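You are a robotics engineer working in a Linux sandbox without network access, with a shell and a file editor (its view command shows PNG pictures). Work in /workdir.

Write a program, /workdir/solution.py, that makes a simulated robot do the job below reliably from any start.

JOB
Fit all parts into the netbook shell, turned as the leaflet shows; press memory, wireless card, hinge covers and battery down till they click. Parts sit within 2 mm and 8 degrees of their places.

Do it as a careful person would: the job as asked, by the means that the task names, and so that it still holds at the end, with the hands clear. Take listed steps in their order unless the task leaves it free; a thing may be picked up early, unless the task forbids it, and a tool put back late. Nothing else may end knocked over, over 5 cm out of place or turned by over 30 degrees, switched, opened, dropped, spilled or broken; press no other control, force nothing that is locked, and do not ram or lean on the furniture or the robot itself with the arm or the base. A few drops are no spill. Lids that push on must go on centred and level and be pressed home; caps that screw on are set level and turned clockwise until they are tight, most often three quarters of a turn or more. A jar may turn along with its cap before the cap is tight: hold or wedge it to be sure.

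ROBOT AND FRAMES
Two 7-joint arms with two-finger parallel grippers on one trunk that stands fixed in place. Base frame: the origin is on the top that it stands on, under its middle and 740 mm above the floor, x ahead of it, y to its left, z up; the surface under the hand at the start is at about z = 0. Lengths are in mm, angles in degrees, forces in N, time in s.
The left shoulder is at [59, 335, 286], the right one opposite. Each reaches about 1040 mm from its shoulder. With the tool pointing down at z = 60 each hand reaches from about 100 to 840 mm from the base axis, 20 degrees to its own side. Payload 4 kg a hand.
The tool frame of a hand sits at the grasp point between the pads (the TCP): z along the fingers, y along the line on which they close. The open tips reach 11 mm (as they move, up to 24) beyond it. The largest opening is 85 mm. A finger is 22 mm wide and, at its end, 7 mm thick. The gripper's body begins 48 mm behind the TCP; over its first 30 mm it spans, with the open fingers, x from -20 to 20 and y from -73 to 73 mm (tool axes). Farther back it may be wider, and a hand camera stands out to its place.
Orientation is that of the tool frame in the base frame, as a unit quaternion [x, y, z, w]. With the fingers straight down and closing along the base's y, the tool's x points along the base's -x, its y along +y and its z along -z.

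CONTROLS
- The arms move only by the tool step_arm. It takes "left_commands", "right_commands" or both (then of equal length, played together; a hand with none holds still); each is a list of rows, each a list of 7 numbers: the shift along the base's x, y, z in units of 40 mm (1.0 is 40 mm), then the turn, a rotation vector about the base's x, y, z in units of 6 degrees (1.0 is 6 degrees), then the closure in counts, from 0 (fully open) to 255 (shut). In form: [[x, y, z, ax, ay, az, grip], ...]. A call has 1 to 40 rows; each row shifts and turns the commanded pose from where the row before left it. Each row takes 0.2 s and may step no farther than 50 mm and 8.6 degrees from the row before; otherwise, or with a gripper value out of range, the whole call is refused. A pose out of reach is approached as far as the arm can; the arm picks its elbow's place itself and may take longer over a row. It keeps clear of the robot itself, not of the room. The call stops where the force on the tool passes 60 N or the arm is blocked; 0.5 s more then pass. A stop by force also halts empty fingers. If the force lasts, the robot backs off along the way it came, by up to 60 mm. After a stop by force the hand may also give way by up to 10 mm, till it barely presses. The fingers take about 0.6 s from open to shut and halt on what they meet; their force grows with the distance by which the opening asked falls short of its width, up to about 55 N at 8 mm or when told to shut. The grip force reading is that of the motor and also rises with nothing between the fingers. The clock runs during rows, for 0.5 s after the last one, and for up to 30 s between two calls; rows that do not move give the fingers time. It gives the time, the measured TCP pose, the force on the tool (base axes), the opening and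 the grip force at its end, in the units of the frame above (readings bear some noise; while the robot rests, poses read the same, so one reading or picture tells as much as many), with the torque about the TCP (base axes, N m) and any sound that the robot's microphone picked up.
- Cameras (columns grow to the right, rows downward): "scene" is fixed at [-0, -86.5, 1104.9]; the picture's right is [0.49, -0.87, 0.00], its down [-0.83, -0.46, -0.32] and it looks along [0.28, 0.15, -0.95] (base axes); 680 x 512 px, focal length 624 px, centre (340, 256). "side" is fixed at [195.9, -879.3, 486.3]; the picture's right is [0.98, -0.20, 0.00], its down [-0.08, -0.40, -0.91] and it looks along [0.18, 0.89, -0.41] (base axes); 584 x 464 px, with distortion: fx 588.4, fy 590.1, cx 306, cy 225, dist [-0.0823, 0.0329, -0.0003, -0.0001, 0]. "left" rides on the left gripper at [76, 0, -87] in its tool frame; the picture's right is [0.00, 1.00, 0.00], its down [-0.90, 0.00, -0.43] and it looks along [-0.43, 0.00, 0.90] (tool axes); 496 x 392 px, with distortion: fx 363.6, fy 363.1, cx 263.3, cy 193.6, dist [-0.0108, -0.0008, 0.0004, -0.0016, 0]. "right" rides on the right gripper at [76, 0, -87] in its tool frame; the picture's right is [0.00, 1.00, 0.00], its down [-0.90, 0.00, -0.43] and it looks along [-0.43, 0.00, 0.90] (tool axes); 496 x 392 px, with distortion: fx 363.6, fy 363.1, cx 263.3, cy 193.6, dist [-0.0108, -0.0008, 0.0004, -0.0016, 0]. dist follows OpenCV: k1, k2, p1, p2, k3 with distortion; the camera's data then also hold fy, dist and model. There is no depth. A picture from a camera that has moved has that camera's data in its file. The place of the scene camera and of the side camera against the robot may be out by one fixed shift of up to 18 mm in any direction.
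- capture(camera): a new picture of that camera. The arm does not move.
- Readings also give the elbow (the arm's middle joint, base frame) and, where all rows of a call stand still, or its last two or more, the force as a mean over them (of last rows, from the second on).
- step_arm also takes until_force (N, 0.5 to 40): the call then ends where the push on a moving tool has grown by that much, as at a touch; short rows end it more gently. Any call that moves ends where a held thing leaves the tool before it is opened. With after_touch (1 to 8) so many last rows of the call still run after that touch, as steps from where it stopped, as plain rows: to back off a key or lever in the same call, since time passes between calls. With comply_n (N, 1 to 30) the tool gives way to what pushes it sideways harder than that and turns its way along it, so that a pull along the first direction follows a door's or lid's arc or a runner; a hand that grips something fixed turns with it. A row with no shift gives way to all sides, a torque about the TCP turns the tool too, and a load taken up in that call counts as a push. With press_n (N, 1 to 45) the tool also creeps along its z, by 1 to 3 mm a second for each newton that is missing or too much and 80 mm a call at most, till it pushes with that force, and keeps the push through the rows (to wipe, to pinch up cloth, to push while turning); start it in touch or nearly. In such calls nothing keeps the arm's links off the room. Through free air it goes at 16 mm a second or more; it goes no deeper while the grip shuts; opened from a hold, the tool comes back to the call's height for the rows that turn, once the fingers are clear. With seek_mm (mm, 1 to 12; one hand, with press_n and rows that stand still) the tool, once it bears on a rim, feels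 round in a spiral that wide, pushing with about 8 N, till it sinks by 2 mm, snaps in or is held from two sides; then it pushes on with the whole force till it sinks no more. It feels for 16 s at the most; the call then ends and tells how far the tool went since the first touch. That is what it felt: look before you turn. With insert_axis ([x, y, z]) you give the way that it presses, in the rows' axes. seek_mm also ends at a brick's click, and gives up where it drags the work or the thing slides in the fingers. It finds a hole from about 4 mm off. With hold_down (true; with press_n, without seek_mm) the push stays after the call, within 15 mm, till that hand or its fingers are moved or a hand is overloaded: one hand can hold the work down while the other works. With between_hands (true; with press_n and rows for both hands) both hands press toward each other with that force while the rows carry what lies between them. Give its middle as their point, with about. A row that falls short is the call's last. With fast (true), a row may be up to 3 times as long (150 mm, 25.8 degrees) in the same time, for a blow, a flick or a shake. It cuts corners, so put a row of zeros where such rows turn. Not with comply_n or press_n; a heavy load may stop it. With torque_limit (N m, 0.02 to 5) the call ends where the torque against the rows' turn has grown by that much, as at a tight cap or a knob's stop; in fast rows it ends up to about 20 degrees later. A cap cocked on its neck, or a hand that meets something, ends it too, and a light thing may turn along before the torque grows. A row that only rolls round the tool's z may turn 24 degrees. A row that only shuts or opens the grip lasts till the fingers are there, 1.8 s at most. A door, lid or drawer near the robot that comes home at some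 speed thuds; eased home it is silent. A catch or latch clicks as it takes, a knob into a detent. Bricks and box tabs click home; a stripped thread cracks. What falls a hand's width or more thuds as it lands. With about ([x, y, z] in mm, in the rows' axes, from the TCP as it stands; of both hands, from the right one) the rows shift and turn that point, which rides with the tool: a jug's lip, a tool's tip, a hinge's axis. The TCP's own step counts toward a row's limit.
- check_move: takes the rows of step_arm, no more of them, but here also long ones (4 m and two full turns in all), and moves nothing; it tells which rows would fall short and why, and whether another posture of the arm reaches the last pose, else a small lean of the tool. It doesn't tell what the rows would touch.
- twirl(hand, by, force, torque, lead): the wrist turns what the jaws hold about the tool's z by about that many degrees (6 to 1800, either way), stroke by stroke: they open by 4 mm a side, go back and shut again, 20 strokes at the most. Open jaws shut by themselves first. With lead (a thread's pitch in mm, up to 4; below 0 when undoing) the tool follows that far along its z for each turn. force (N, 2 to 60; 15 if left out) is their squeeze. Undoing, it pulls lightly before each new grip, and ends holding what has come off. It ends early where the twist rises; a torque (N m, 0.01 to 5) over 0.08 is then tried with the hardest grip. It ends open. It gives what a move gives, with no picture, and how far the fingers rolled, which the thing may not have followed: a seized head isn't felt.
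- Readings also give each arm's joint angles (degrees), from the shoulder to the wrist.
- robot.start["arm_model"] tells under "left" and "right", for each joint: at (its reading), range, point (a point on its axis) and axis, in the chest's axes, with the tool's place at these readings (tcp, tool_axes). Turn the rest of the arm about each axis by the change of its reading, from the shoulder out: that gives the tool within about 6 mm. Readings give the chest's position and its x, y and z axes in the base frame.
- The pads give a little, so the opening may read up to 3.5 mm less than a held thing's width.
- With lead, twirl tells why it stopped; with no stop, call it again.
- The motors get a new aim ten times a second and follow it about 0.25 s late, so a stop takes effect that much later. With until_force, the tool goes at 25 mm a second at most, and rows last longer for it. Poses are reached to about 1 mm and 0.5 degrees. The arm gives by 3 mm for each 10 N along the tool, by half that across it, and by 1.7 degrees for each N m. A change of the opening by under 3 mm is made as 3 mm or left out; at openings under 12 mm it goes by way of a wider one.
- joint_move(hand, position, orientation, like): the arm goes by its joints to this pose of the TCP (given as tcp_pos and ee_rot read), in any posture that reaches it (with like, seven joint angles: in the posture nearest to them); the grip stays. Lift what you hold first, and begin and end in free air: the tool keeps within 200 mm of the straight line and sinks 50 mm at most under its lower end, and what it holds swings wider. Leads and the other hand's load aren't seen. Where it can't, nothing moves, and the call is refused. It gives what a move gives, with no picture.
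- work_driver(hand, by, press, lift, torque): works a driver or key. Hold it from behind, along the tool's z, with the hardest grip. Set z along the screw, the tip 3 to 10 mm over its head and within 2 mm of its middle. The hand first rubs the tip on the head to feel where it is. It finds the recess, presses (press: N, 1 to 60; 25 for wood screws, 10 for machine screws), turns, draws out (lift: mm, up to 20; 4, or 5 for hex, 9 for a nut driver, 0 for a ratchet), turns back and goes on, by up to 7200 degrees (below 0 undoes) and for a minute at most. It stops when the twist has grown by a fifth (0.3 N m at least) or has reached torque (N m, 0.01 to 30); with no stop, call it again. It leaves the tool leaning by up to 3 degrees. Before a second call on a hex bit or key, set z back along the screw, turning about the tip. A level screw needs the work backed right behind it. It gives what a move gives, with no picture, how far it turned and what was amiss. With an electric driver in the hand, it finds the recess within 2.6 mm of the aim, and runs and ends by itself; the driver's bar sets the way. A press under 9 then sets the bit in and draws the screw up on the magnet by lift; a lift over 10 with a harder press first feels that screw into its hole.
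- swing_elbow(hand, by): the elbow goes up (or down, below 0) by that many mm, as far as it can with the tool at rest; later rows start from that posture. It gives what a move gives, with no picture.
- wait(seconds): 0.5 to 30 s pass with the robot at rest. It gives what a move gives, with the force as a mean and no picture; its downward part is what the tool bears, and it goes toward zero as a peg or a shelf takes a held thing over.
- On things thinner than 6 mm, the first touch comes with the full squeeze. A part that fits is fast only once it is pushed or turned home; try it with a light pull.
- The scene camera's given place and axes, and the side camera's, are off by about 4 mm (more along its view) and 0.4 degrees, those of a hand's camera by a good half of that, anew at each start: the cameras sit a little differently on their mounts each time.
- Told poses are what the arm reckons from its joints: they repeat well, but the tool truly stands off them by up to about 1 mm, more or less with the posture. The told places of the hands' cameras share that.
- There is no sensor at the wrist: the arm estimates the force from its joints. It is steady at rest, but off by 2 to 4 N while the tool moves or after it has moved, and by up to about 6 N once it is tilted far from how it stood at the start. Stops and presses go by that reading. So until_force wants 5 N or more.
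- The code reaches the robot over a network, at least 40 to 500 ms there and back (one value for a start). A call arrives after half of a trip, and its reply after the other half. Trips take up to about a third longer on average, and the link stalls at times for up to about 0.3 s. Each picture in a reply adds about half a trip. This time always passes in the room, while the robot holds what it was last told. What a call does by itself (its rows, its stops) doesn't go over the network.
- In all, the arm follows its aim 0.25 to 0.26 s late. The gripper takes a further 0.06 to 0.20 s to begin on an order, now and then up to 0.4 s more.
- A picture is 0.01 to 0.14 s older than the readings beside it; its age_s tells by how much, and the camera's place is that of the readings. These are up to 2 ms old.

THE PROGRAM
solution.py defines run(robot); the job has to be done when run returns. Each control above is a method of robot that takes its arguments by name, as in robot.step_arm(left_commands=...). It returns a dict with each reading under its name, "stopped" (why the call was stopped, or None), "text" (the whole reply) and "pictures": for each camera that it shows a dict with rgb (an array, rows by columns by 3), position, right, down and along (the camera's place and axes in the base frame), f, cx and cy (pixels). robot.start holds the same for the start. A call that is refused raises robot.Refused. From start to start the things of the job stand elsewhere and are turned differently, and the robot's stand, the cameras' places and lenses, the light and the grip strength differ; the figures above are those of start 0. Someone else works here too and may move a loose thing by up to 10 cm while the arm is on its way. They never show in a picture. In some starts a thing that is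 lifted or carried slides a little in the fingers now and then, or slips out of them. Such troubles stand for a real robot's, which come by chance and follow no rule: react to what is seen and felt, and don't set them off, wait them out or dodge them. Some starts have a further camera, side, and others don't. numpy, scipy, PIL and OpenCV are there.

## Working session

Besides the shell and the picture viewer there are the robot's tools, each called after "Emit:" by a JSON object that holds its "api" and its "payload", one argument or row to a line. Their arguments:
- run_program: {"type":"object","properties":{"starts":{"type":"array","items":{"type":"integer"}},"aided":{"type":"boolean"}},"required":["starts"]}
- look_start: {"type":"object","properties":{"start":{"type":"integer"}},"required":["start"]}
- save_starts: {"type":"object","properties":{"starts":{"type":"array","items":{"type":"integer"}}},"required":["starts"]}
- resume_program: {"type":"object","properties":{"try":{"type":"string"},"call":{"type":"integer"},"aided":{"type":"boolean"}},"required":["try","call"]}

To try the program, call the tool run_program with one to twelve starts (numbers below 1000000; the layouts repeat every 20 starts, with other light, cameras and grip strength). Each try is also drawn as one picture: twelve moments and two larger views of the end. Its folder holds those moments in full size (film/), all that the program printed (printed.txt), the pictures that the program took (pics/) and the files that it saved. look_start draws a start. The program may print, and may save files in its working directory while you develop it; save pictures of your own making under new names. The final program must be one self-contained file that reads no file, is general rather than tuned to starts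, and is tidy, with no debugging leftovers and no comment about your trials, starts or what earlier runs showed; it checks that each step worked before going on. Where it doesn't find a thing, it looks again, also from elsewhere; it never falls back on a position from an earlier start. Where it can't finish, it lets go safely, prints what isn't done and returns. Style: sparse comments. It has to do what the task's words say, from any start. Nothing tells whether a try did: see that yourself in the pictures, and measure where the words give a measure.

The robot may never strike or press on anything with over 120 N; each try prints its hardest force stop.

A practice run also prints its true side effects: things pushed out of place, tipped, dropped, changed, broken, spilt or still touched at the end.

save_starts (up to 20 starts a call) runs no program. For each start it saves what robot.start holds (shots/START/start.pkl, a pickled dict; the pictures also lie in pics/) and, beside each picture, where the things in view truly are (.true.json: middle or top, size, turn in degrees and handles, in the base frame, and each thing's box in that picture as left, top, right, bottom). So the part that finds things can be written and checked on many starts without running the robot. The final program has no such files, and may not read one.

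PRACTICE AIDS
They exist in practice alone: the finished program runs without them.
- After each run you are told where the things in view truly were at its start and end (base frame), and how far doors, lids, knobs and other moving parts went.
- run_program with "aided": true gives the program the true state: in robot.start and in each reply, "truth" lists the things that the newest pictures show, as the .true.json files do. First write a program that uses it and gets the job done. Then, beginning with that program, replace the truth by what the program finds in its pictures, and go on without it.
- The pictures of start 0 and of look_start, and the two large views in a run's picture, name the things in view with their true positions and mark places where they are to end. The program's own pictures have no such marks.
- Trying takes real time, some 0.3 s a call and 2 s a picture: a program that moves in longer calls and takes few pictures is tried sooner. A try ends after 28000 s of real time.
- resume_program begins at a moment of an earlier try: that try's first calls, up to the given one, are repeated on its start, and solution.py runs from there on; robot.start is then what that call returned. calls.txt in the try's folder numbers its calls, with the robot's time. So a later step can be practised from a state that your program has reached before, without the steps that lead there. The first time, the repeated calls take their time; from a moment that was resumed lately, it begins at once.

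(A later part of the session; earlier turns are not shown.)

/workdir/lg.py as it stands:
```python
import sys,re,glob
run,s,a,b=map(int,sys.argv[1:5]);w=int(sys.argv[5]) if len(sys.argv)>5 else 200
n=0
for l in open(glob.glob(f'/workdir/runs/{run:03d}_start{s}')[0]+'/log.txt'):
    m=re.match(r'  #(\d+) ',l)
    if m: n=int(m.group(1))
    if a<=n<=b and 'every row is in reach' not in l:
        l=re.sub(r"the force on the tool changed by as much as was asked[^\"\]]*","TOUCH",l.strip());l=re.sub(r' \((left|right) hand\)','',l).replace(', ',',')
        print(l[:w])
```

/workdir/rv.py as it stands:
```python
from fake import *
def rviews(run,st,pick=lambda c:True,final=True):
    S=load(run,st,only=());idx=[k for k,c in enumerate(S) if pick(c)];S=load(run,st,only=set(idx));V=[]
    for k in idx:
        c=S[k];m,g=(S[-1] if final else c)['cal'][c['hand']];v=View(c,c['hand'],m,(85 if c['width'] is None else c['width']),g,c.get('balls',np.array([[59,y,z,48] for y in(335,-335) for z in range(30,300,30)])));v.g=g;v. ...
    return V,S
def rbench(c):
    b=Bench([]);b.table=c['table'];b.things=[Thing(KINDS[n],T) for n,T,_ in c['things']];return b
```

View /workdir/runs/017_start50/film.png

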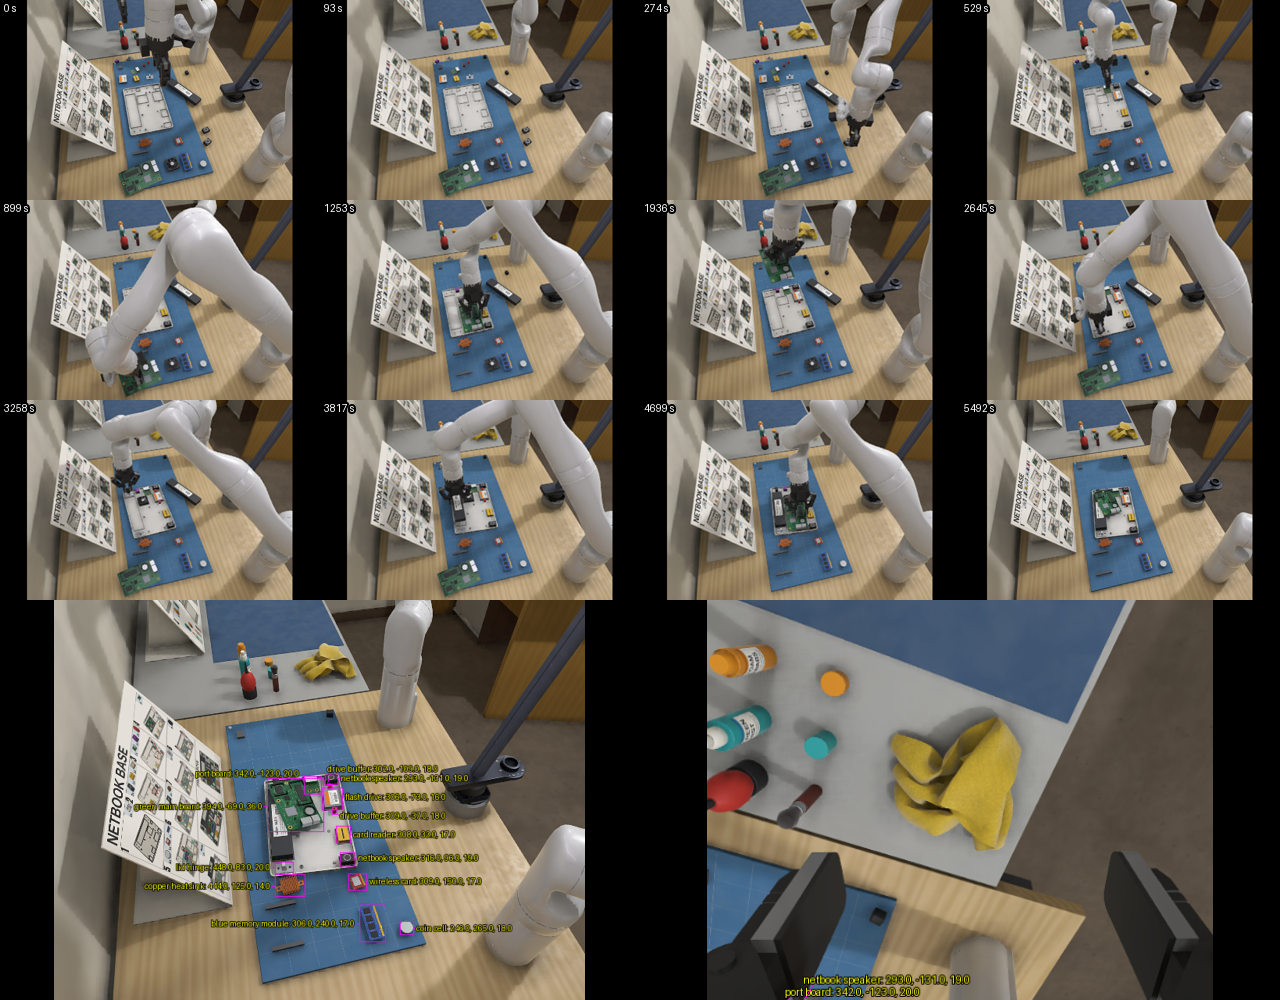

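```bash
cd /workdir && grep -n -E '^(==== |down|PLAN|sits|SITS|at grasp|guess|over|leaflet)' runs/017_start50/log.txt | cut -c1-170 | head -75; cat src/i_find.py
```

```text
10:guess 0.503942912579304 [401.94 -52.62   3.75] -90.18148947828472
16:over 0.6024673786328812 [404.87 -52.93   5.29] -89.74295762977783
60:leaflet 1.7444302 0.4961487562920625 [ 15.25 152.57  -2.  ] [ 20.75 152.54  -5.2   -2.1    0.2   -1.66]
121:leaflet 1.7570395 0.43663705321447877 [ 16.11 155.24  -2.  ] [ 20.84 154.87  -7.6   -0.73   0.11  -1.39]
122:==== FILL speaker
137:PLAN speaker ('right', 0, np.float64(1.0), 20, 4.0, 0.0, 'seat', array([ 0.  ,  0.  , 31.32]), 0, 0)
148:at grasp [ 0.42  0.07  0.38 -0.33  0.02  0.52]
171:down 0.40819923327759255 [0.16 0.26 0.41] [-0.7  0.   3.6]
183:sits speaker s0.57 n273 [ 0.11 -0.41  0.09 -0.14 -1.36  0.36]
184:==== FILL speaker
197:PLAN speaker ('right', 0, np.float64(2.5), 20, 4.0, 0.0, 'seat', array([ 0.  ,  0.  , 31.32]), 0, 0)
207:at grasp [-0.12  0.39  0.28  0.28 -0.06 -0.03]
242:down 0.4431816777704114 [-0.21 -0.34  0.44] [-0.8 -0.4  6.5]
254:sits speaker s0.73 n273 [ 0.08 -0.22  0.52  0.06  0.62 -0.03]
255:==== FILL card reader
271:PLAN card reader ('right', 0, np.float64(1.7), 36, 4.0, 0.0, 'seat', array([ 0.  ,  0.  , 26.52]), 0, 0)
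281:at grasp [ 0.66 -0.3  -0.19  0.03 -0.33  0.05]
304:down 0.6794808600378701 [0.27 0.22 0.68] [ 0.  -1.2  4.5]
316:SITS NOT card reader s0.74 n249 [ 0.29  0.34  0.96 -0.66 -3.17  0.78]
324:sits card reader s0.62 n506 [-0.07  0.08  0.04 -0.73 -0.21  0.04]
325:==== FILL flash drive
337:PLAN flash drive ('right', 64, np.float64(3.1), 39, 4.0, np.float64(1.3), 'seat', array([ 0.  ,  0.  , 28.07]), 0, 0)
346:at grasp [ 0.11  0.78  0.14  0.29 -0.08 -0.1 ]
381:down 1.5658656873535217 [0.85 0.77 1.57] [1.6 2.4 4.5]
393:sits flash drive s0.76 n444 [ 0.2   0.08  0.14  0.   -0.42  0.38]
394:==== FILL port board
406:PLAN port board ('right', 0, np.float64(2.5), 16, 4.0, 0.0, 'seat', array([13.  ,  0.  , 29.15]), 0, 0)
416:at grasp [-0.71 -0.12 -0.66 -0.    0.21  0.  ]
458:down -0.11089343582139577 [ 0.21 -0.25 -0.11] [-0.8 -1.3  5.7]
470:sits port board s0.70 n467 [0.29 0.52 0.29 0.5  0.1  0.32]
471:==== FILL charging inlet
484:PLAN charging inlet ('right', 64, np.float64(0.8), 14, 4.0, 0.0, 'seat', array([ 0.  ,  0.  , 28.88]), 0, 0)
493:at grasp [ 0.72 -0.4  -0.26 -0.17 -0.12 -0.07]
516:down 0.1629828161673288 [-0.12 -0.09  0.16] [-0.2 -0.6  3.9]
528:sits charging inlet s0.52 n188 [-0.01  0.09 -0.07 -0.16 -0.15 -0.3 ]
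529:==== FILL drive buffer
541:PLAN drive buffer ('right', 191, np.float64(3.9), 11, 4.0, 0.0, 'seat', array([ 4.04, -7.  , 26.62]), 12, 11)
550:at grasp [ 0.08 -0.27 -0.15  0.12 -0.26 -0.11]
567:down 0.827148601908263 [0.71 0.39 0.83] [-0.3 -1.4  2.5]
579:sits drive buffer s0.76 n103 [-0.13 -0.06  0.    0.02  0.3  -1.02]
580:==== FILL drive buffer
591:PLAN drive buffer ('right', 543, np.float64(6.8), 11, 4.0, np.float64(0.8), 'seat', array([-1.05, -0.61, 33.1 ]), 11, 11)
600:at grasp [-0.45 -0.14 -0.15 -0.05 -0.23 -0.15]
650:down 4.498470026486819 [0.06 0.12 4.5 ] [0.6 0.3 2.2]
672:down 0.08263661136419964 [-0.12  0.22  0.08] [ 0.1 -1.5  3.4]
684:sits drive buffer s0.76 n112 [ 0.23  0.36 -0.02  0.63  0.22 -0.05]
685:==== FILL main board
700:PLAN main board ('left', 32, np.float64(2.9), 34.8, 4.0, 0.0, 'seat', array([  3.  , -24.  ,  25.66]), 8, 0)
710:at grasp [ 0.11  0.25 -0.88 -0.19 -0.27 -0.01]
752:down 4.1944040173634605 [-0.13  0.17  4.19] [ 0.8 -1.4 -0.5]
780:down 3.8464888124251573 [0.19 0.15 3.85] [-1.5 -0.5  1.2]
809:down 9.925646589591523 [-0.25 -0.21  9.93] [ 0.  -1.8  2.6]
839:PLAN main board ('left', 63, np.float64(5.9), 34.8, 4.0, 0.0, 'seat', array([ -0.4 , -24.  ,  27.57]), 15, 11)
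849:at grasp [ 0.82  0.27  0.16  0.07 -0.25 -0.33]
909:down 4.729114783793932 [0.13 1.2  4.73] [-0.4 -1.1  0. ]
925:down 4.301873556625402 [0.3  0.05 4.3 ] [-0.1 -2.2  0.4]
954:down 10.300441899061816 [-0.2  -0.46 10.3 ] [ 1.  -1.1 -0.2]
984:PLAN main board ('left', 32, np.float64(6.8), 34.8, 4.0, 0.0, 'seat', array([  3.  , -24.  ,  25.66]), 8, 0)
995:at grasp [-0.58  0.2   0.33  0.12  0.28 -0.21]
1055:down 3.9034185768628333 [ 1.08 -1.18  3.9 ] [-1.  -2.3  1.3]
1089:down 4.516502164293023 [-0.31  0.16  4.52] [ 0.3 -3.2 -0.2]
1130:down 9.276276076666619 [-0.02  0.09  9.28] [-0.4 -2.8  0.3]
1159:PLAN main board ('left', 62, np.float64(8.6), 34.8, 4.0, 0.0, 'seat', array([  0.58, -24.  ,  28.58]), 25, 23)
1169:at grasp [-0.02  0.43  0.06  0.09 -0.06  0.04]
1211:down 4.250552281805241 [ 0.01 -0.42  4.25] [ 1.1 -2.4 -1.2]
1245:down 4.426315916674973 [ 0.4  -0.57  4.43] [ 1.  -2.6  0.8]
1286:down 9.862974682164719 [ 0.29 -0.05  9.86] [ 2.4 -3.1  0.5]
1315:PLAN main board ('left', 63, np.float64(9.9), 34.8, 4.0, 0.0, 'seat', array([ -0.4 , -24.  ,  27.57]), 15, 11)
1325:at grasp [-0.49  0.19  0.29 -0.2  -0.02  0.02]
1395:down 4.3427675453814985 [0.61 0.63 4.34] [ 0.  -3.1  0.3]
1411:down 4.361592471315845 [-0.3   0.01  4.36] [ 0.6 -1.8 -0.9]
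1459:down 4.21154001797084 [-0.03 -0.76  4.21] [-0.3 -2.3 -0.7]
1487:PLAN main board ('left', 192, np.float64(9.8), 16, 4.0, 0.0, 'seat', array([-62.  ,   0.  ,  29.25]), 8, 0)
1497:at grasp [ 0.53  0.31 -0.18 -0.08  0.16  0.15]
1546:down 8.553489548491783 [ 0.69 -0.44  8.55] [ 0.5 -1.9 -0.1]

# ---------------------------------------------------------------- finding the shell and the mat; calibrating a camera

def own_fingers(view):
    return [(fingers(round(view.width)), view.tool, 1.0)]


def mosaic(bench, views, height, layer_of):
    """Per cell of the bench: the mean of what the views show there at this height, or 0."""
    points = np.dstack([bench.grid, np.full(bench.SHAPE, bench.table + height)])
    total, count = np.zeros(bench.SHAPE), np.zeros(bench.SHAPE)
    for view in views:
        values, shown = view.pick(layer_of(view), points)
        total += shown * values
        count += shown
    return total / np.maximum(count, 1)


def bluish(rgb):
    return rgb[..., 1:].mean(-1) > 1.35 * rgb[..., 0] + 3


def blue_map(bench, views):
    return mosaic(bench, views, MAT_THICKNESS, lambda view: 2.0 * bluish(view.image) - 1)


def best_match(bench, values, pattern, yaws):
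    """Where values are 1 on a pattern's first area and -1 on its second; a score of 2 is a perfect match."""
    half = round(260 / bench.CELL)
    spots = bench.CELL * (np.moveaxis(np.indices((2 * half + 1,) * 2), 0, -1) - half)
    best = -math.inf, None
    for yaw in yaws:
        high, low = pattern(*np.moveaxis(spots @ rz(yaw)[:2, :2], -1, 0))
        score = cv2.filter2D(values.astype(np.float32), -1, high / high.sum() - low / low.sum(), borderType=cv2.BORDER_CONSTANT)
        ij = np.unravel_index(score.argmax(), score.shape)
        if score[ij] > best[0]:
            best = score[ij], flat(*bench.grid[ij], bench.table, yaw)
    return best


def guess_shell(bench, views):
    """Where a gap in the blue is most like the shell's outline."""
    def outline(x, y):
        beyond = np.maximum(np.abs(x) - SHELL.model.high[0], np.abs(y) - SHELL.model.high[1])
        return (beyond > 3) & (beyond < 25), beyond < -3

    return raised(best_match(bench, blue_map(bench, views), outline, range(-180, 0, 5))[1], MAT_THICKNESS)


def fit_shell(guess, views):
    """The better fit of the shell's two ways round."""
    return max((fit_edges(SHELL.model, guess @ flat(0, 0, 0, yaw), views, (8, 5, 3, 1.5, 1), (8, 8, 2, 0.1, 0.1, 4),
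                          own_fingers) for yaw in (0, 180)), key=lambda fit: fit.score)


def find_mat(bench, views, shell):
    blue = ndimage.binary_opening(blue_map(bench, views) > 0, iterations=2)
    labels = ndimage.label(ndimage.binary_dilation(blue, iterations=3))[0] * blue
    near = blue & (np.linalg.norm(bench.grid - shell[:2, 3], axis=-1) < 200)
    cells = bench.grid[labels == np.bincount(labels[near]).argmax()]
    middle, size, yaw = cv2.minAreaRect(cells.astype(np.float32))
    pose = flat(*middle, bench.table, yaw + 90 * (size[0] < size[1]))
    if pose[:2, 1] @ shell[:2, 1] < 0:
        pose = pose @ flat(0, 0, 0, 180)
    return fit_edges(MAT.model, pose, views, (8, 4, 2, 1), (8, 8, 0.01, 0.01, 0.01, 2), own_fingers).pose


def white_balance(views):
    """The gain that gives the mat its usual colour."""
    colours = np.array([view.rgb[::4, ::4] for view in views], float).reshape(-1, 3)
    colours = colours[bluish(colours) & (colours[:, 2] > 50)]
    return COLOURS[STUFFS.index('mat')] / np.median(colours, 0) if len(colours) > 300 else 1.0


PADS = Model(pad_solids(85.1), 1.5)


def calibrate(views, shell):
    """Where the camera sits on its tool, from pictures of the shell and of the open finger pads; and the shell's pose."""
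    fits = [fit_edges(SHELL.model, shell, [view], (7, 4, 2, 1), (4, 4, 4, 0.3, 0.3, 0.5), own_fingers) for view in views]
    seen = [(view.tool, inv(view.camera) @ fit.pose) for view, fit in zip(views, fits) if fit.score > 0.35]
    starts = itertools.product((-3, 3), (-2.5, 2.5), (-7, -3.5, 0, 3.5, 7))
    view, pads = max(((view, fit_edges(PADS, nudged(view.tool, [*start, 0, 0, 0]), [view], (8, 5, 3, 1.5, 1), (3, 3, 3, 0.3, 0.3, 0.3)))
                      for start, view in zip(starts, itertools.cycle(views[:3]))), key=lambda pair: pair[1].score)
    pads = inv(view.camera) @ pads.pose

    def misfit(x):
        mount, place = nudged(MOUNT, x[:6]), nudged(shell, x[6:])
        errors = [twist_between(tool, place @ inv(mount @ T)) / [0.3, 0.3, 0.3, 0.05, 0.05, 0.05] for tool, T in seen]
        return np.concatenate(errors + [x[:6] / [3, 3, 3, 0.3, 0.3, 0.3], x[6:] / 30, (mount @ pads)[:3, 3] / [0.5, 0.2, 0.15]])

    r = least_squares(misfit, np.zeros(12), loss='soft_l1')
    note('calib', r.x, r.fun[-3:], [round(f.score, 2) for f in fits], np.abs(r.fun[:-15]).max())
    return nudged(MOUNT, r.x[:6]), nudged(shell, r.x[6:])
```

```bash
cd /workdir && cat dev.py | head -70; cat m21.py | head -40; cat brief.py
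```

```text
import sys,glob,pickle,json,time
sys.path.insert(0,'/workdir')
from geo import tile,ortho,proj,tri,onz
for f in sorted(glob.glob('/workdir/src/*.py')):
    exec(compile(open(f).read(),f,'exec'))
np.set_printoptions(precision=2,suppress=True,linewidth=170)
def load(run,start='*',only=None):
    d=glob.glob(f'/workdir/runs/{run:03d}_start{start}')[0];S=pickle.load(open(d+'/shots.pkl','rb'))
    P=sorted((f for f in glob.glob(d+'/pics/*.png') if not f.split('/')[-1].startswith('000')),key=lambda f:int(f.split('/')[-1].split('_')[0]))
    for k,c in enumerate(S):
        if c['rgb'] is None and (only is None or k in only): c['rgb']=cv2.imread(P[k])[:,:,::-1].copy()
    return S
def draw(view,items,scale=3,crop=None,screens=None,rot=True):
    im=cv2.resize(view.rgb[:,:,::-1],None,fx=scale,fy=scale,interpolation=cv2.INTER_CUBIC);pts=[]
    for model,T in items:
        o=Outline(view,model,T,3,screens(view) if screens else (),most=3000)
        if not len(o.points): continue
        off,w,J=o.match(T,1.2);pts.append(o.uv)
        for uv,ww in zip(o.uv,w/np.where(o.crease,.5,1)):
            p=((uv+.5)*scale-.5)*8
            cv2.circle(im,(int(p[0]),int(p[1])),8,(0,255,0) if ww>.4 else (255,0,255),-1,cv2.LINE_AA,3)
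    if crop and pts:
        p=np.vstack(pts);c=(p.min(0)+p.max(0))/2*scale;r=max((p.max(0)-p.min(0)).max()*scale*.62,20)
        f=crop/2/r;im=cv2.warpAffine(im,np.array([[f,0,crop/2-f*c[0]],[0,f,crop/2-f*c[1]]]),(crop,crop),flags=cv2.INTER_LINEAR)
    elif crop: im=cv2.resize(im,(crop,crop))
    return cv2.rotate(im,cv2.ROTATE_180) if rot else im
def shape_fit(build,par,free,obs,spreads=(3,2,1.2,.8,.8),sig=None,screens=None,pprior=3.0,verbose=True):
    """obs: list of [view,T]; each view gets its own pose with prior sig about its T."""
    par=dict(par);p0=dict(par);Ts=[T for v,T in obs];sig=np.diag(1/np.square(sig if sig is not None else [.7,.7,.7,.15,.15,.15]))
    V=lambda p:np.vstack([s.points for s in build(p)])
    for sp in spreads:
        m=Model(build(par),1.5);v0=V(par);D=np.stack([(V({**par,k:par[k]+.01})-v0)/.01 for k in free],-1)
        outs=[Outline(v,m,T,round(2*sp+1),screens(v) if screens else (),most=1500) for (v,_),T in zip(obs,Ts)]
        n=len(free);dp=np.zeros(n)
        for it in range(3):
            N=n+6*len(obs);H=np.zeros((N,N));b=np.zeros(N);H[:n,:n]+=np.eye(n)/pprior**2;b[:n]-=(dp+np.array([par[k]-p0[k] for k in free]))/pprior**2;res=[]
            for j,o in enumerate(outs):
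                s=slice(n+6*j,n+6*j+6);H[s,s]+=sig;b[s]+=sig@twist_between(Ts[j],obs[j][1])
                if not len(o.points): continue
                e=m.ends[o.index];a=m.share[o.index][:,:,None];dP=D[e[:,0]]*(1-a)+D[e[:,1]]*a
                o.points=m.edge_points[o.index]+dP@dp
                off,w,J=o.match(Ts[j],sp);Jp=np.einsum('nk,nkp->np',J[:,:3],dP);res.append(off[w>.3]);w=w/sp**2
                A=np.c_[Jp,J];idx=np.r_[:n,n+6*j:n+6*j+6];H[np.ix_(idx,idx)]+=A.T@(A*w[:,None]);b[idx]+=A.T@(off*w)
            x=np.linalg.solve(H,b);dp+=x[:n];Ts=[nudged(T,x[n+6*j:n+6*j+6]) for j,T in enumerate(Ts)]
        for k,d in zip(free,dp):par[k]+=d
    sd=np.sqrt(np.diag(np.linalg.inv(H)))[:n]
    if verbose:print('rms %.2f'%np.concatenate(res).std(),' '.join('%s=%.2f(%.2f)'%(k,par[k],s) for k,s in zip(free,sd)))
    return par,Ts
def handeye(views,Ts,mount=None,kin=(.4,.4,.4,.06,.06,.06)):
    """views with fitted object poses Ts -> mount, object pose"""
    from scipy.optimize import least_squares
    CO=[inv(v.camera)@T for v,T in zip(views,Ts)]
    def f(x):
        X=nudged(MOUNT,x[:6]);O=nudged(Ts[0],x[6:])
        return np.r_[np.concatenate([twist_between(v.tool,O@inv(c)@inv(X))/kin for v,c in zip(views,CO)]),x[:6]/[3,3,3,.3,.3,.3]]
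    r=least_squares(f,np.zeros(12),loss='soft_l1');x=r.x
    return nudged(MOUNT,x[:6]),nudged(Ts[0],x[6:]),(r.fun[:-6].reshape(-1,6)*kin)
from rv import *
def rjob(run,st,k):
    """job with the hull charted from the survey, things as at picture k"""
    V,S=rviews(run,st,lambda c:c['tag'] in('first','over','survey','calib') and not any(s for _,_,s in c['things']))
    first=next(c for c in S if c['tag'].startswith('inspect'))
    r=Fake(st%20);j=Job(r);b=j.bench;b.table=first['table'];b.things=[Thing(KINDS[n],T) for n,T,_ in first['things']];j.shell.thing=b.things[0]
    b.place_wall(b.things[0].pose);j.chart(V)
    b.things=[Thing(KINDS[n],T) for n,T,_ in S[k]['things']];j.shell.thing=b.things[0]
    for t,(n,T,s) in zip(b.things,S[k]['things']):
        if s:
            seat=min((x for x in j.seats if x.kind is t.kind and not x.thing and x.on.thing),key=lambda x:norm(x.poses()[0][:3,3]-T[:3,3]),default=None)
            if seat: seat.thing,t.seat=t,seat
    return j,V,S
def hullpic(b,name='v/a.png'):
    h=b.heights();im=cv2.applyColorMap((np.clip(h/285,0,1)**.4*255).astype(np.uint8),cv2.COLORMAP_TURBO)[80:280,110:370][::-1,::-1]
    cv2.imwrite(name,cv2.resize(im,None,fx=4,fy=4,interpolation=cv2.INTER_NEAREST))
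if __name__=='__main__':
    j,V,S=rjob(15,13,76);b=j.bench;hullpic(b)
    th=next(t for t in b.loose() if t.kind is PORT);seat=next(s for s in j.seats if s.kind is PORT)
    p=Planner(b,j.hands,th,collections.Counter());print(p.straight(seat),p.detour(seat),len(list(p.takes(42))))
    print(b.heights(th)[b.cells(th.middle)],b.hull[b.cells(th.middle)])
    V2,_=rviews(15,13,lambda c:c['n']==334);v=V2[0];cv2.imwrite('v/b.png',draw(v,[(MAT.model,b.things[1].pose)],2))
# brief.py run start a b : compact log
import sys,re,subprocess
out=subprocess.run(['python','lg.py',*sys.argv[1:5],'400'],capture_output=True,text=True).stdout
for l in out.split('\n'):
    if l.startswith(('free','base','shell')) and len(sys.argv)<6: continue
    if re.match(r'#\d+ t\d+ (step|swin)',l):
        if 'TOUCH' not in l and 'heard' not in l and 'press_n' not in l and not re.search(r'step . 1 g',l): continue
        l=re.sub(r' q \[.*?\]| t\d+ step|\{.*?\}','',l);l=re.sub(r'\["stopped in row \d+: TOUCH"\]','TOUCH',l)
    l=re.sub(r'np.float64|array','',l);l=re.sub(r'(\.\d\d)\d+',r'\1',l);l=re.sub(r'\s+',' ',l)
    print(l[:135])
```

```bash
cd /workdir && grep -H '^calib' runs/01[567]_start*/log.txt | sed 's/runs\///; s/\/log.txt//; s/np.float64//g' | sed -E 's/(\.[0-9][0-9])[0-9]+/\1/g; s/ +/ /g' | grep -E '017|016' | cut -c1-190; sed -n 686,760p runs/017_start50/log.txt | grep -v '^  #' | cut -c1-150; cat rv.py
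```

```text
016_start11:calib [-0.98 1.56 5.68 0.06 -0.01 0.06 -0.48 -0.38 3.28 -0.02 0.01 0.16] [0.15 0.7 0.31] [(0.6), (0.66), (0.57), (0.68)] 2.86
016_start11:calib [ 1.09 0.31 -3.22 -0.06 0.15 -0.04 0.73 -1.01 -0.06 -0.06 -0.02 -0.13] [-0.61 3.46 -0.35] [(0.7), (0.69), (0.76), (0.68)] 2.87
016_start13:calib [-0.38 -1.16 0.23 0.04 -0.15 0.14 2.8 0.32 1.02 -0.03 0. -0.13] [ 0.18 -0.04 0.04] [(0.7), (0.76), (0.75), (0.73)] 0.85
016_start13:calib [ 0.07 0.42 -0.59 -0.06 0.04 0.05 -1.27 0.21 -0.34 -0.05 0.01 0.06] [-0.2 1.66 -0.24] [(0.67), (0.69), (0.65), (0.65)] 1.77
016_start21:calib [-2.72 1.03 2.66 0.11 -0. 0.14 -1.96 -2.28 -3.38 -0. -0.01 0.05] [1.06 1.05 0.2 ] [(0.68), (0.74), (0.7), (0.71)] 0.84
016_start21:calib [ 1.44 1.11 3.88 0.01 0.14 -0.06 -0.69 0.51 0.38 0.04 -0.04 0.01] [0.26 1.01 0.26] [(0.71), (0.73), (0.68), (0.67)] 1.91
016_start23:calib [ 1.33 0.78 0.68 0.04 0.04 0.01 0.19 1.04 -0.91 -0.02 -0.08 -0.13] [-0.08 1.05 0.4 ] [(0.65), (0.73), (0.66), (0.74)] 1.59
016_start23:calib [-0.61 -0.54 1.61 0.03 0.07 0.11 0.06 -0.83 -0.66 -0.02 0.02 -0.02] [-0.12 2.18 0.48] [(0.64), (0.67), (0.65), (0.63)] 2.18
016_start29:calib [ 0.06 -0.98 -1.24 -0.07 -0.05 -0.06 0.3 -1.96 1.48 -0. 0.02 -0.07] [ 0.01 -0.01 -0.56] [(0.65), (0.72), (0.63), (0.73)] 3.99
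016_start29:calib [ 2.61 0.73 -0.92 -0.04 0.09 0.12 -0.07 -1.95 -0.76 -0.02 -0.03 -0.08] [-0.41 0.59 0.46] [(0.63), (0.67), (0.62), (0.63)] 1.40
016_start32:calib [ 2.78 1.63 -1.46 -0.14 -0.02 0.02 4.68 -1.62 1.09 -0.04 0.06 -0.05] [-1.51 -0.04 -0. ] [(0.58), (0.64), (0.66), (0.63)] 1.27
016_start32:calib [ 1.9 -1.71 -1.35 -0.02 0.1 0.09 -0.95 0.69 -0.03 0.01 0.01 -0.11] [-0.31 1.76 0.36] [(0.68), (0.7), (0.69), (0.67)] 1.03
016_start34:calib [ 2.17 -1.09 0.75 -0.03 0.05 0.08 -0.84 -2.44 -0.29 -0.04 0.01 0.25] [-0.68 0.88 -0.35] [(0.61), (0.7), (0.6), (0.7)] 1.81
016_start34:calib [ 0.93 1.06 -0.22 -0.05 0.05 -0.07 0.51 -0.16 0.63 0.01 0.05 -0.2 ] [-0.66 0.16 0.25] [(0.69), (0.66), (0.73), (0.65)] 2.09
016_start36:calib [-2.95 1.52 1.57 -0.13 -0.18 -0.1 -2.02 -0.84 -0.5 0.01 0.07 -0.11] [-0.31 -2.88 -0.38] [(0.68), (0.73), (0.69), (0.74)] 1.66
016_start36:calib [ 1.09 1.26 0.29 0.02 -0.05 0.11 0.48 -1.28 -0.47 -0.03 0. -0.02] [-0.57 -0.45 0.45] [(0.63), (0.62), (0.63), (0.58)] 1.59
016_start37:calib [ 1.32 -0.32 -2.28 0.12 0.04 -0.01 1.21 -2.67 0.93 -0.03 0.02 -0.04] [ 0.55 -0.06 0.02] [(0.64), (0.71), (0.64), (0.7)] 2.72
016_start37:calib [ 0.57 -0.56 -0.87 0.01 0.08 0.02 0.1 1.44 -0.03 0.01 -0.02 0. ] [-0.25 0.64 0.42] [(0.69), (0.71), (0.68), (0.69)] 1.07
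016_start38:calib [ 0.36 1.07 -1.38 -0.03 0.01 0.01 4.01 0.5 -1.44 -0.03 -0.03 -0.08] [ 0.02 -0.27 0.18] [(0.67), (0.73), (0.68), (0.75)] 0.73
016_start38:calib [-0.51 -2. 2.33 -0.04 0.06 0.06 -2.47 0.08 -0.82 -0.04 0.03 0.01] [-0.45 0.25 0.45] [(0.67), (0.71), (0.68), (0.68)] 2.91
016_start39:calib [ 1.55 2.56 -2. -0.06 0.2 0.07 -0.51 0.21 1.46 -0. -0.07 0.01] [-0.94 5.93 0.03] [(0.63), (0.69), (0.63), (0.7)] 3.33
016_start39:calib [-0.06 0.51 -1.51 0.06 -0.02 0.01 0.08 -0.35 -0.51 0.03 0.09 -0.02] [-0.42 -0.13 0.34] [(0.63), (0.63), (0.63), (0.6)] 1.68
016_start7:calib [-1.83 0.06 0.9 -0.07 -0.12 0.03 1.89 -3.75 -3. -0.01 0.01 -0.12] [-0.28 0.08 -0.02] [(0.61), (0.76), (0.6), (0.76)] 2.32
016_start7:calib [ 0.96 0.22 3.77 0.02 0.17 -0.02 -1.23 1.14 -0. -0.01 -0.02 0.13] [-0.62 0.66 -0. ] [(0.63), (0.6), (0.67), (0.66)] 1.12
017_start40:calib [-0.14 -2.59 -1.45 0.09 0.18 -0.16 -2.56 -0.62 1.93 -0.02 0.05 0.26] [ 0.24 0.84 -0.07] [(0.66), (0.72), (0.72), (0.7)] 0.87
017_start40:calib [-0.42 0.2 -1.67 0.01 -0.05 -0.03 1.71 0.91 -0.57 0.01 -0.03 -0.23] [-0.3 -0.28 0.45] [(0.67), (0.68), (0.65), (0.66)] 1.61
017_start41:calib [ 0.89 0.86 2.96 0.09 -0.09 -0. -0.88 -1.04 1.43 -0.02 -0.09 -0.14] [ 0.93 -0.19 0.16] [(0.63), (0.7), (0.67), (0.66)] 2.59
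017_start41:calib [ 1.02 0.55 0.03 -0.05 0.14 -0.01 -1.87 -0.45 -1.03 -0.03 0. 0.13] [ 0.17 1.47 -0.18] [(0.75), (0.75), (0.7), (0.69)] 1.35
017_start42:calib [ 0.05 -1.53 -4.36 -0.05 0.17 -0.04 -1.72 0.04 2.49 -0.03 0.01 0.08] [-0.53 1.78 0.05] [(0.69), (0.74), (0.75), (0.75)] 1.47
017_start42:calib [-0.16 -0.12 -3.71 -0.04 -0.07 -0.01 1.27 -0.19 0.7 -0.03 0.01 -0.09] [-0.01 0.01 0.08] [(0.69), (0.71), (0.65), (0.68)] 0.78
017_start43:calib [ 0.39 0.06 -4.69 0.02 -0.04 -0.11 0.64 -1.77 -1.2 0.09 0.02 -0.63] [ 0.75 0.86 -0.2 ] [(0.7), (0.75), (0.7), (0.76)] 2.20
017_start43:calib [ 0.15 -0.63 2.65 -0.05 0.11 0.28 -0.24 0.35 -1. -0.05 -0.02 0.29] [-0.29 1.38 0.01] [(0.67), (0.7), (0.68), (0.68)] 1.15
017_start44:calib [-1.91 0.14 4.84 0.08 -0.11 0.02 2.26 1.37 -0.32 0.03 -0. 0.06] [ 0.45 -1.67 0.1 ] [(0.63), (0.7), (0.65), (0.7)] 1.66
017_start44:calib [-0.2 -1.62 1.03 0.04 -0.03 0.02 -0.9 -0.67 -0.29 -0.02 0.02 -0.11] [-0.1 -0.22 0.31] [(0.71), (0.7), (0.76), (0.68)] 1.44
017_start45:calib [ 1.36 0.63 -0.28 0.1 0.06 -0.04 -0.32 -3.08 2.27 -0.03 -0.03 0.05] [0.26 1.55 0.26] [(0.58), (0.67), (0.59), (0.67)] 2.24
017_start45:calib [ 1.49 2.22 -2.49 -0.02 0.12 -0.05 -0.76 -0.45 -0.24 -0. -0.01 -0.04] [-0.25 2.06 0.44] [(0.64), (0.67), (0.62), (0.61)] 1.32
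017_start46:calib [ 0.52 0.88 -0.25 -0.05 0.03 -0.02 4.44 -6.49 -1.51 -0.03 0.03 -0.12] [ 0.07 1.16 -0.1 ] [(0.68), (0.76), (0.68), (0.75)] 0.84
017_start46:calib [ 3.91 -0.51 1.39 0.09 0.07 0.09 -0.14 2.16 0.24 0.03 0.06 -0.05] [0.05 0.42 0.37] [(0.7), (0.69), (0.73), (0.65)] 3.21
017_start47:calib [ 0.95 0.98 -1.54 -0.04 -0.01 -0.09 2.15 -1.22 1.26 -0.07 -0.05 -0.35] [0.01 0.36 0.07] [(0.69), (0.74), (0.75), (0.73)] 0.95
017_start47:calib [-0.49 0.67 -1.93 0.01 0.06 0.11 -1.13 0.78 -0.02 -0.04 -0.03 0.18] [-0.4 0.07 0.13] [(0.64), (0.65), (0.66), (0.63)] 1.73
017_start48:calib [ 0.14 1.87 3.8 -0.1 0.02 -0.09 1.61 1.58 -0.44 -0.04 -0.07 -0.11] [-0.29 0.49 -0.01] [(0.66), (0.71), (0.72), (0.69)] 1.02
017_start48:calib [-0.24 -0.11 0.02 0.02 0.12 0.05 -1.18 -0.15 0.79 0. -0.01 0.06] [0.56 2.02 0.2 ] [(0.71), (0.73), (0.71), (0.69)] 1.46
017_start49:calib [-1.26 -1.55 -0.1 -0. -0.02 0.01 1.66 -2.53 -3.29 -0.06 0.04 0.21] [ 0.04 1.66 -0.38] [(0.65), (0.7), (0.64), (0.71)] 2.94
017_start49:calib [ 0.28 0.69 3.09 -0.03 -0. -0.12 0.21 2.36 0.61 -0.01 0.01 -0.05] [-0.13 0.55 0.17] [(0.64), (0.66), (0.63), (0.63)] 1.73
017_start50:calib [ 0.52 -0.04 -1.19 0.03 -0.08 -0.06 -2.83 -2.31 2.65 0.03 0.02 -0.26] [ 0.33 -0.25 0.26] [(0.59), (0.69), (0.59), (0.7)] 1.95
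017_start50:calib [ 0.08 1.97 1.74 -0.07 0.12 0.02 1.56 -0.31 -4.16 -0.14 -0.06 0.11] [-1.35 0.54 0.1 ] [(0.64), (0.65), (0.72), (0.64)] 2.30
017_start59:calib [-0.53 -1.28 -7.86 -0.08 0.09 0.07 -0.29 0.01 -0.51 -0.05 0.05 -0.02] [-1.28 2.2 -0.32] [(0.62), (0.7), (0.5), (0.7)] 13.11
017_start59:calib [-0.57 1.42 1. 0. 0.02 0.06 -1.24 -0.29 -0.62 -0.02 0.01 -0.06] [-0.53 1.01 -0.01] [(0.63), (0.61), (0.65), (0.58)] 1.03
study main board 3 ('main board', array([485.62, 258.96,  21.17]), 8, 'c0.69 e0.45 q1.06')
touch up heat sink s0.45 n313 [ 0.08 -0.06 -0.48  0.03  0.06 -0.59]
touch up fan s0.51 n482 [-0.07 -0.27  0.09  0.03 -0.02  0.  ]
PLAN main board ('left', 32, np.float64(2.9), 34.8, 4.0, 0.0, 'seat', array([  3.  , -24.  ,  25.66]), 8, 0)
touch up main board s0.45 n2800 [-0.03  0.03  0.06  0.    0.01  0.04]
touch up main board s0.45 n700 [-0.02  0.05  0.02  0.   -0.    0.01]
at grasp [ 0.11  0.25 -0.88 -0.19 -0.27 -0.01]
in hand s0.39 n700 [ 0.1   0.11  0.03 -0.06  0.04 -0.02]
   free s0.39 n700 [ 0.11  0.1   0.1  -0.1   0.08 -0.02]
shell s0.29 n700 [-2.61  2.2  -0.67  0.1   0.02 -0.09]
shell s0.55 n700 [-1.87  0.02 -0.5   0.08  0.01 -0.07]
shell s0.55 n700 [ 0.06  0.03 -0.   -0.    0.   -0.03]
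in hand s0.39 n700 [ 0.1   0.11  0.02 -0.06  0.03 -0.03]
   free s0.39 n700 [ 0.11  0.11  0.06 -0.09  0.02 -0.04]
shell s0.27 n700 [-1.12  2.43  0.12  0.01 -0.    0.33]
shell s0.55 n700 [ 0.1   0.08 -0.01  0.    0.   -0.01]
shell s0.55 n700 [ 0.04  0.02  0.   -0.    0.   -0.02]
in hand s0.41 n700 [ 0.1   0.11  0.   -0.06 -0.02 -0.02]
   free s0.42 n700 [ 0.1   0.11  0.04 -0.08  0.02 -0.02]
shell s0.30 n700 [-1.    2.19  0.08  0.02  0.01  0.26]
in hand s0.42 n700 [ 0.12  0.14  0.07 -0.    0.   -0.03]
   free s0.41 n700 [ 0.13  0.12  0.12 -0.03 -0.03 -0.04]
shell s0.28 n615 [-0.96 -1.24  0.47  0.01  0.02  0.22]
off [-0.21 -0.02 -0.09] [0.27 0.04 0.38]
down 4.1944040173634605 [-0.13  0.17  4.19] [ 0.8 -1.4 -0.5]
in hand s0.40 n700 [ 0.09  0.12  0.   -0.07  0.06 -0.04]
   free s0.40 n700 [ 0.1   0.11  0.02 -0.09  0.05 -0.03]
shell s0.27 n700 [-0.83  2.05 -0.09  0.02 -0.01  0.37]
from fake import *
def rviews(run,st,pick=lambda c:True,final=True):
    S=load(run,st,only=());idx=[k for k,c in enumerate(S) if pick(c)];S=load(run,st,only=set(idx));V=[]
    for k in idx:
        c=S[k];m,g=(S[-1] if final else c)['cal'][c['hand']];v=View(c,c['hand'],m,(85 if c['width'] is None else c['width']),g,c.get('balls',np.array([[59,y,z,48] for y in(335,-335) for z in range(30,300,30)])));v.g=g;v.tag=c['tag'];v.c_=c;v.k=k;V.append(v)
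    return V,S
def rbench(c):
    b=Bench([]);b.table=c['table'];b.things=[Thing(KINDS[n],T) for n,T,_ in c['things']];return b
```

```bash
cd /workdir && cat src/d_view.py
```

```text
# ---------------------------------------------------------------- pictures, and fitting a model's edges to them

MOUNT = frame(turn([0, -25.51, 0]) @ rz(90), (75.75, 0, -86.9))


class View:
    """A hand camera's picture, with the pose of its tool; open marks the pixels that the robot doesn't hide."""

    def __init__(self, picture, side, mount, width, gain, balls=()):
        self.side = side
        self.rgb = np.ascontiguousarray(picture['rgb'][..., :3])
        self.f = np.array([picture['f'], picture.get('fy', picture['f'])], float)
        self.c = np.array([picture['cx'], picture['cy']], float)
        self.dist = [float(k) for k in picture.get('dist', [0] * 5)]
        axes = np.array([picture['right'], picture['down'], picture['along']], float).T
        self.tool = frame(Rotation.from_matrix(axes).as_matrix(), picture['position']) @ inv(MOUNT)
        self.width = width
        self.size = np.array(self.rgb.shape[1::-1])
        self.adjust(mount, gain)
        hidden = self.silhouette(fingers(round(width)), self.tool, 8).astype(np.uint8)
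        for ball in balls:
            q = apply(inv(self.camera), ball[:3])
            if q[2] > ball[3] and q[2] > 0.55 * norm(q):
                rim = q + np.c_[circle(0, 0, 2.1 * ball[3]), np.zeros(16)] @ turn_onto(UP, unit(q)).T
                cv2.fillConvexPoly(hidden, cv2.convexHull(self.pixels(rim).round().astype(np.int32)), 1)
        self.open = np.pad(hidden[1:-1, 1:-1] == 0, 1)

    def adjust(self, mount, gain):
        self.camera = self.tool @ mount
        self.image = cv2.GaussianBlur((self.rgb * gain).astype(np.float32), (0, 0), 0.6)
        glaring = (self.rgb.max(-1) > 248) & (self.rgb.min(-1) > 215)
        self.code = tone_code(np.where(glaring[..., None], COLOURS[STUFFS.index('label')], self.image))

    def columns_and_rows(self, x, y, z):
        z = np.maximum(z, 0.5 * (np.abs(x) + np.abs(y)) + 1e-3)
        x, y = x / z, y / z
        k1, k2, p1, p2, k3 = self.dist
        r = np.minimum(x * x + y * y, 1.5)
        k = 1 + r * (k1 + r * (k2 + r * k3)) + 2 * (p1 * y + p2 * x)
        return (x * k + p2 * r) * float(self.f[0]) + float(self.c[0]), (y * k + p1 * r) * float(self.f[1]) + float(self.c[1])

    def pixels(self, q):
        """Where points that are given in the camera's frame appear."""
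        return np.stack(self.columns_and_rows(*np.moveaxis(q, -1, 0)), -1)

    def project(self, points):
        return self.pixels(apply(inv(self.camera), points))

    def inside(self, uv, margin=3):
        return ((uv >= margin) & (uv <= self.size - 1 - margin)).all(-1)

    def index(self, x, y, z):
        """The numbers of the pixels in which points of the camera's frame appear; those outside fall on the border."""
        (u, v), (columns, rows) = self.columns_and_rows(x, y, z), self.size.tolist()
        return (v + 0.5).clip(0, rows - 1).astype(np.int32) * columns + (u + 0.5).clip(0, columns - 1).astype(np.int32)

    def find(self, points):
        return self.index(*np.moveaxis(apply(inv(self.camera), points), -1, 0))

    def pick(self, layer, points):
        """The values of a layer of this picture where points appear, and whether they do appear."""
        at = self.find(points)
        return layer.reshape(-1, *layer.shape[2:])[at], self.open.take(at)

    def shows(self, point, radius):
        ring = point + np.c_[circle(0, 0, 2 * radius, 8), np.zeros(8)]
        return self.open.take(self.find(np.vstack([ring, point]))).mean()

    def account(self, things):
        """Notes for each pixel how well the table and these things account for its colour."""
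        wood, mat = (LIKENESS[STUFFS.index(stuff)][self.code] for stuff in ('wood', 'mat'))
        paint, areas = np.full(self.code.shape, 255, np.uint8), []
        for thing in sorted(things, key=lambda thing: thing.pose[2, 3]):
            model = thing.kind.model
            if thing.seat or thing.kind is SHELL:
                outlines = self.outlines(model, thing.pose)
                for k in np.argsort([solid.points[:, 2].max() for solid in model.solids]):
                    cv2.fillConvexPoly(paint, outlines[k], int(model.stuffs[k]), shift=3)
            elif thing.kind is MAT:
                wood[cv2.erode(self.silhouette(model, thing.pose).astype(np.uint8), disc(6)) > 0] = 0
            else:
                areas.append((np.unique(model.stuffs), self.silhouette(model, thing.pose, 2)))
        self.known = np.maximum(wood, mat)
        areas += [([stuff], cv2.dilate((paint == stuff).astype(np.uint8), disc(3)) > 0) for stuff in np.unique(paint[paint < 255])]
        for stuffs, mask in areas:
            self.known[mask] = np.maximum(self.known[mask], LIKENESS[np.ix_(stuffs, self.code[mask])].max(0))
        self.known = cv2.erode(cv2.medianBlur(self.known, 3), disc(1))

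    def news(self, stuffs, at):
        """How much better these stuffs would account for these pixels."""
        return LIKENESS.take(stuffs * LIKENESS.shape[1] + self.code.take(at)) - self.known.take(at)

    def outlines(self, model, T):
        """The outline of each solid, in eighths of a pixel."""
        corners = (self.project(apply(T, np.vstack(model.wires))) * 8).round().astype(np.int32)
        return [cv2.convexHull(part) for part in np.split(corners, np.cumsum([len(wire) for wire in model.wires])[:-1])]

    def silhouette(self, model, T, grow=0):
        mask = np.zeros(self.rgb.shape[:2], np.uint8)
        for outline in self.outlines(model, T):
            cv2.fillConvexPoly(mask, outline, 1, shift=3)
        return cv2.dilate(mask, disc(grow)) > 0


def disc(radius):
    return cv2.getStructuringElement(cv2.MORPH_ELLIPSE, (2 * radius + 1,) * 2)


def sample(image, uv):
    uv = uv.astype(np.float32)
    return cv2.remap(image, uv[..., 0], uv[..., 1], cv2.INTER_LINEAR, borderMode=cv2.BORDER_REPLICATE)


class Outline:
    """The edges of a model that a view should show, and how strongly the picture has an edge across each."""

    STEP = 0.5

    def __init__(self, view, model, T, reach, screens=(), most=700):
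        self.view, self.model = view, model
        to_camera = inv(view.camera) @ T
        eye = inv(to_camera)[:3, 3]
        rays = model.edge_points - eye
        q = apply(to_camera, model.edge_points)
        front = (np.einsum('nsk,nk->ns', model.sides, rays) < 0).any(1)
        i = np.flatnonzero(front & view.inside(view.pixels(q)) & (q[:, 2] > 30))
        i = i[np.linalg.norm(np.cross(unit(rays[i]), model.edge_ways[i]), axis=1) > 0.3]
        far = np.linalg.norm(rays[i], axis=1)
        across = unit(np.cross(rays[i], model.edge_ways[i])) * (far / view.f[0])[:, None]
        d, stuff, normal = model.cast(eye, unit(np.vstack([rays[i] - 0.3 * across, rays[i] + 0.3 * across])))
        d, stuff, normal = d.reshape(2, -1), stuff.reshape(2, -1), normal.reshape(2, -1, 3)
        crease = (stuff[0] == stuff[1]) & (stuff[0] >= 0) & ((normal[0] * normal[1]).sum(1) < 0.8)
        keep = (np.abs(d - far).min(0) < 1.2) & (d.min(0) > far - 1.5) & ((stuff[0] != stuff[1]) | crease)
        for other, place, berth in screens:
            A = inv(place) @ T
            for side in (-2.0, 2.0):
                k = np.flatnonzero(keep)
                aside = unit(rays[i[k]] + side * across[k]) @ A[:3, :3].T
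                keep[k] = other.cast(apply(A, eye), aside)[0] > far[k] + berth
        k = np.flatnonzero(keep)
        if len(k) > most:
            k = k[np.linspace(0, len(k) - 1, most).astype(int)]
        self.index, self.stuff, self.crease = i[k], stuff[:, k], crease[k]
        self.points = model.edge_points[self.index]
        self.uv = view.pixels(q[self.index])
        ahead = view.pixels(apply(to_camera, self.points + 0.5 * model.edge_ways[self.index]))
        along = unit(ahead - self.uv)
        self.normal = np.c_[-along[:, 1], along[:, 0]]
        beside = view.pixels(apply(to_camera, self.points + across[k])) - self.uv
        self.normal *= np.sign((beside * self.normal).sum(1))[:, None]
        self.offsets = np.arange(-reach - 1, reach + 1.01, self.STEP)
        if len(k):
            self.measure(along)

    def measure(self, along):
        s = np.r_[self.offsets[0] - self.STEP, self.offsets, self.offsets[-1] + self.STEP]
        line = self.uv[:, None] + s[None, :, None] * self.normal[:, None]
        colour = sum(sample(self.view.image, line + t * along[:, None]) for t in (-1.2, 0, 1.2)) / 3
        slope = (colour[:, 2:] - colour[:, :-2]) / (2 * self.STEP)
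        self.slope = np.linalg.norm(slope, axis=2) / math.sqrt(3)
        known = ~np.isin(self.stuff, [-1, *map(STUFFS.index, ('metal', 'mirror', 'hole'))]).any(0) & ~self.crease
        expected = unit(COLOURS[self.stuff[1]] - COLOURS[self.stuff[0]])
        signed = np.maximum(np.einsum('nsk,nk->ns', slope, expected), 0) / math.sqrt(3)
        self.slope[known] = signed[known]
        g = self.slope
        peak = (g[:, 1:-1] > g[:, :-2]) & (g[:, 1:-1] >= g[:, 2:]) & (g[:, 1:-1] > 1.2)
        bend = np.minimum(g[:, :-2] - 2 * g[:, 1:-1] + g[:, 2:], -1e-6)
        self.spots = self.offsets[1:-1] + np.clip((g[:, :-2] - g[:, 2:]) / (2 * bend), -0.5, 0.5) * self.STEP
        self.strength = peak * g[:, 1:-1] ** 2 / (g[:, 1:-1] ** 2 + 7.0 ** 2)

    def match(self, T, spread):
        """Per edge point: how far off the best picture edge lies (px), its weight, and its change with a twist."""
        to_camera = inv(self.view.camera) @ T
        q = apply(to_camera, self.points)
        now = ((self.view.pixels(q) - self.uv) * self.normal).sum(1)
        off = self.spots - now[:, None]
        merit = self.strength / (1 + (off / spread) ** 2) ** 2
        best = merit.argmax(1)
        rows = np.arange(len(best))
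        n = self.normal * self.view.f / q[:, 2:]
        g = np.c_[n, -(n * q[:, :2]).sum(1) / q[:, 2]] @ to_camera[:3, :3]
        weight = merit[rows, best] * np.where(self.crease, 0.5, 1.0)
        return off[rows, best], weight, np.c_[g, np.radians(np.cross(self.points, g))]


class Fit:
    def __init__(self, pose, info, score, count):
        self.pose, self.info, self.score, self.count = pose, info, score, count


def fit_edges(model, T, views, spreads=(4, 2, 1), slack=(5, 5, 5, 10, 10, 10), screens=None, prior=None):
    """Refines pose T. slack is how far (mm, degrees; the model's axes) the pose is expected to lie from prior."""
    prior = T if prior is None else prior
    stiffness = np.diag(1 / np.square(slack)) if np.ndim(slack) == 1 else slack
    info, score, count = np.zeros((6, 6)), 0.0, 0
    for spread in spreads:
        outlines = [Outline(v, model, T, round(2 * spread + 1), screens(v) if screens else ()) for v in views]
        outlines = [o for o in outlines if len(o.points)]
        if not outlines:
            return Fit(T, np.zeros((6, 6)), 0.0, 0)
        for width in spread * np.array([1.5, 1.2, 1.0, 0.8, 0.7]):
            info, pull = np.zeros((6, 6)), np.zeros(6)
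            for outline in outlines:
                off, weight, J = outline.match(T, width)
                weight = weight * min(1.0, 120 / len(weight)) / max(width, 1.0) ** 2
                info += J.T @ (J * weight[:, None])
                pull += J.T @ (off * weight)
            T = nudged(T, np.linalg.solve(info + stiffness, pull + stiffness @ twist_between(T, prior)))
        weights = np.concatenate([o.match(T, 1.2)[1] for o in outlines])
        worth = np.concatenate([np.where(o.crease, 0.5, 1.0) for o in outlines])
        score, count = weights.sum() / worth.sum(), len(weights)
    return Fit(T, info, score, count)


def likeliest(model, T, views, screens):
    """The flat pose within a few mm of T in which most edges meet picture edges; a fit alone may take a neighbouring one."""
    steps = np.arange(-6, 6.1, 0.5)
    twists = np.array([[x, y, 0, 0, 0, yaw] for x in steps for y in steps for yaw in np.arange(-2, 2.1, 0.25)])
    total = np.zeros(len(twists))
    for view in views:
        outline = Outline(view, model, T, 20, screens(view))
        if len(outline.points):
            merit = ndimage.gaussian_filter1d(outline.strength, 2, axis=1) * np.where(outline.crease, 0.5, 1.0)[:, None]
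            at = (outline.match(T, 1)[2] @ twists.T - outline.offsets[1]) / Outline.STEP + 0.5
            total += np.take_along_axis(merit, at.clip(0, merit.shape[1] - 1).astype(int), 1).sum(0)
    return nudged(T, twists[np.argmax((total + 1e-6) / (1 + np.square(twists * [1, 1, 0, 0, 0, 2]).sum(1) / 250))])


def stiffness_in(T, point, slack):
    """For a thing at T in some frame: the stiffness that lets point (in that frame) stray by slack along its axes."""
    R, c = T[:3, :3], apply(inv(T), point)
    A = np.block([[R, R @ np.radians(np.cross(np.eye(3), c)).T], [np.zeros((3, 3)), R]])
    return A.T @ np.diag(1 / np.square(slack)) @ A
```

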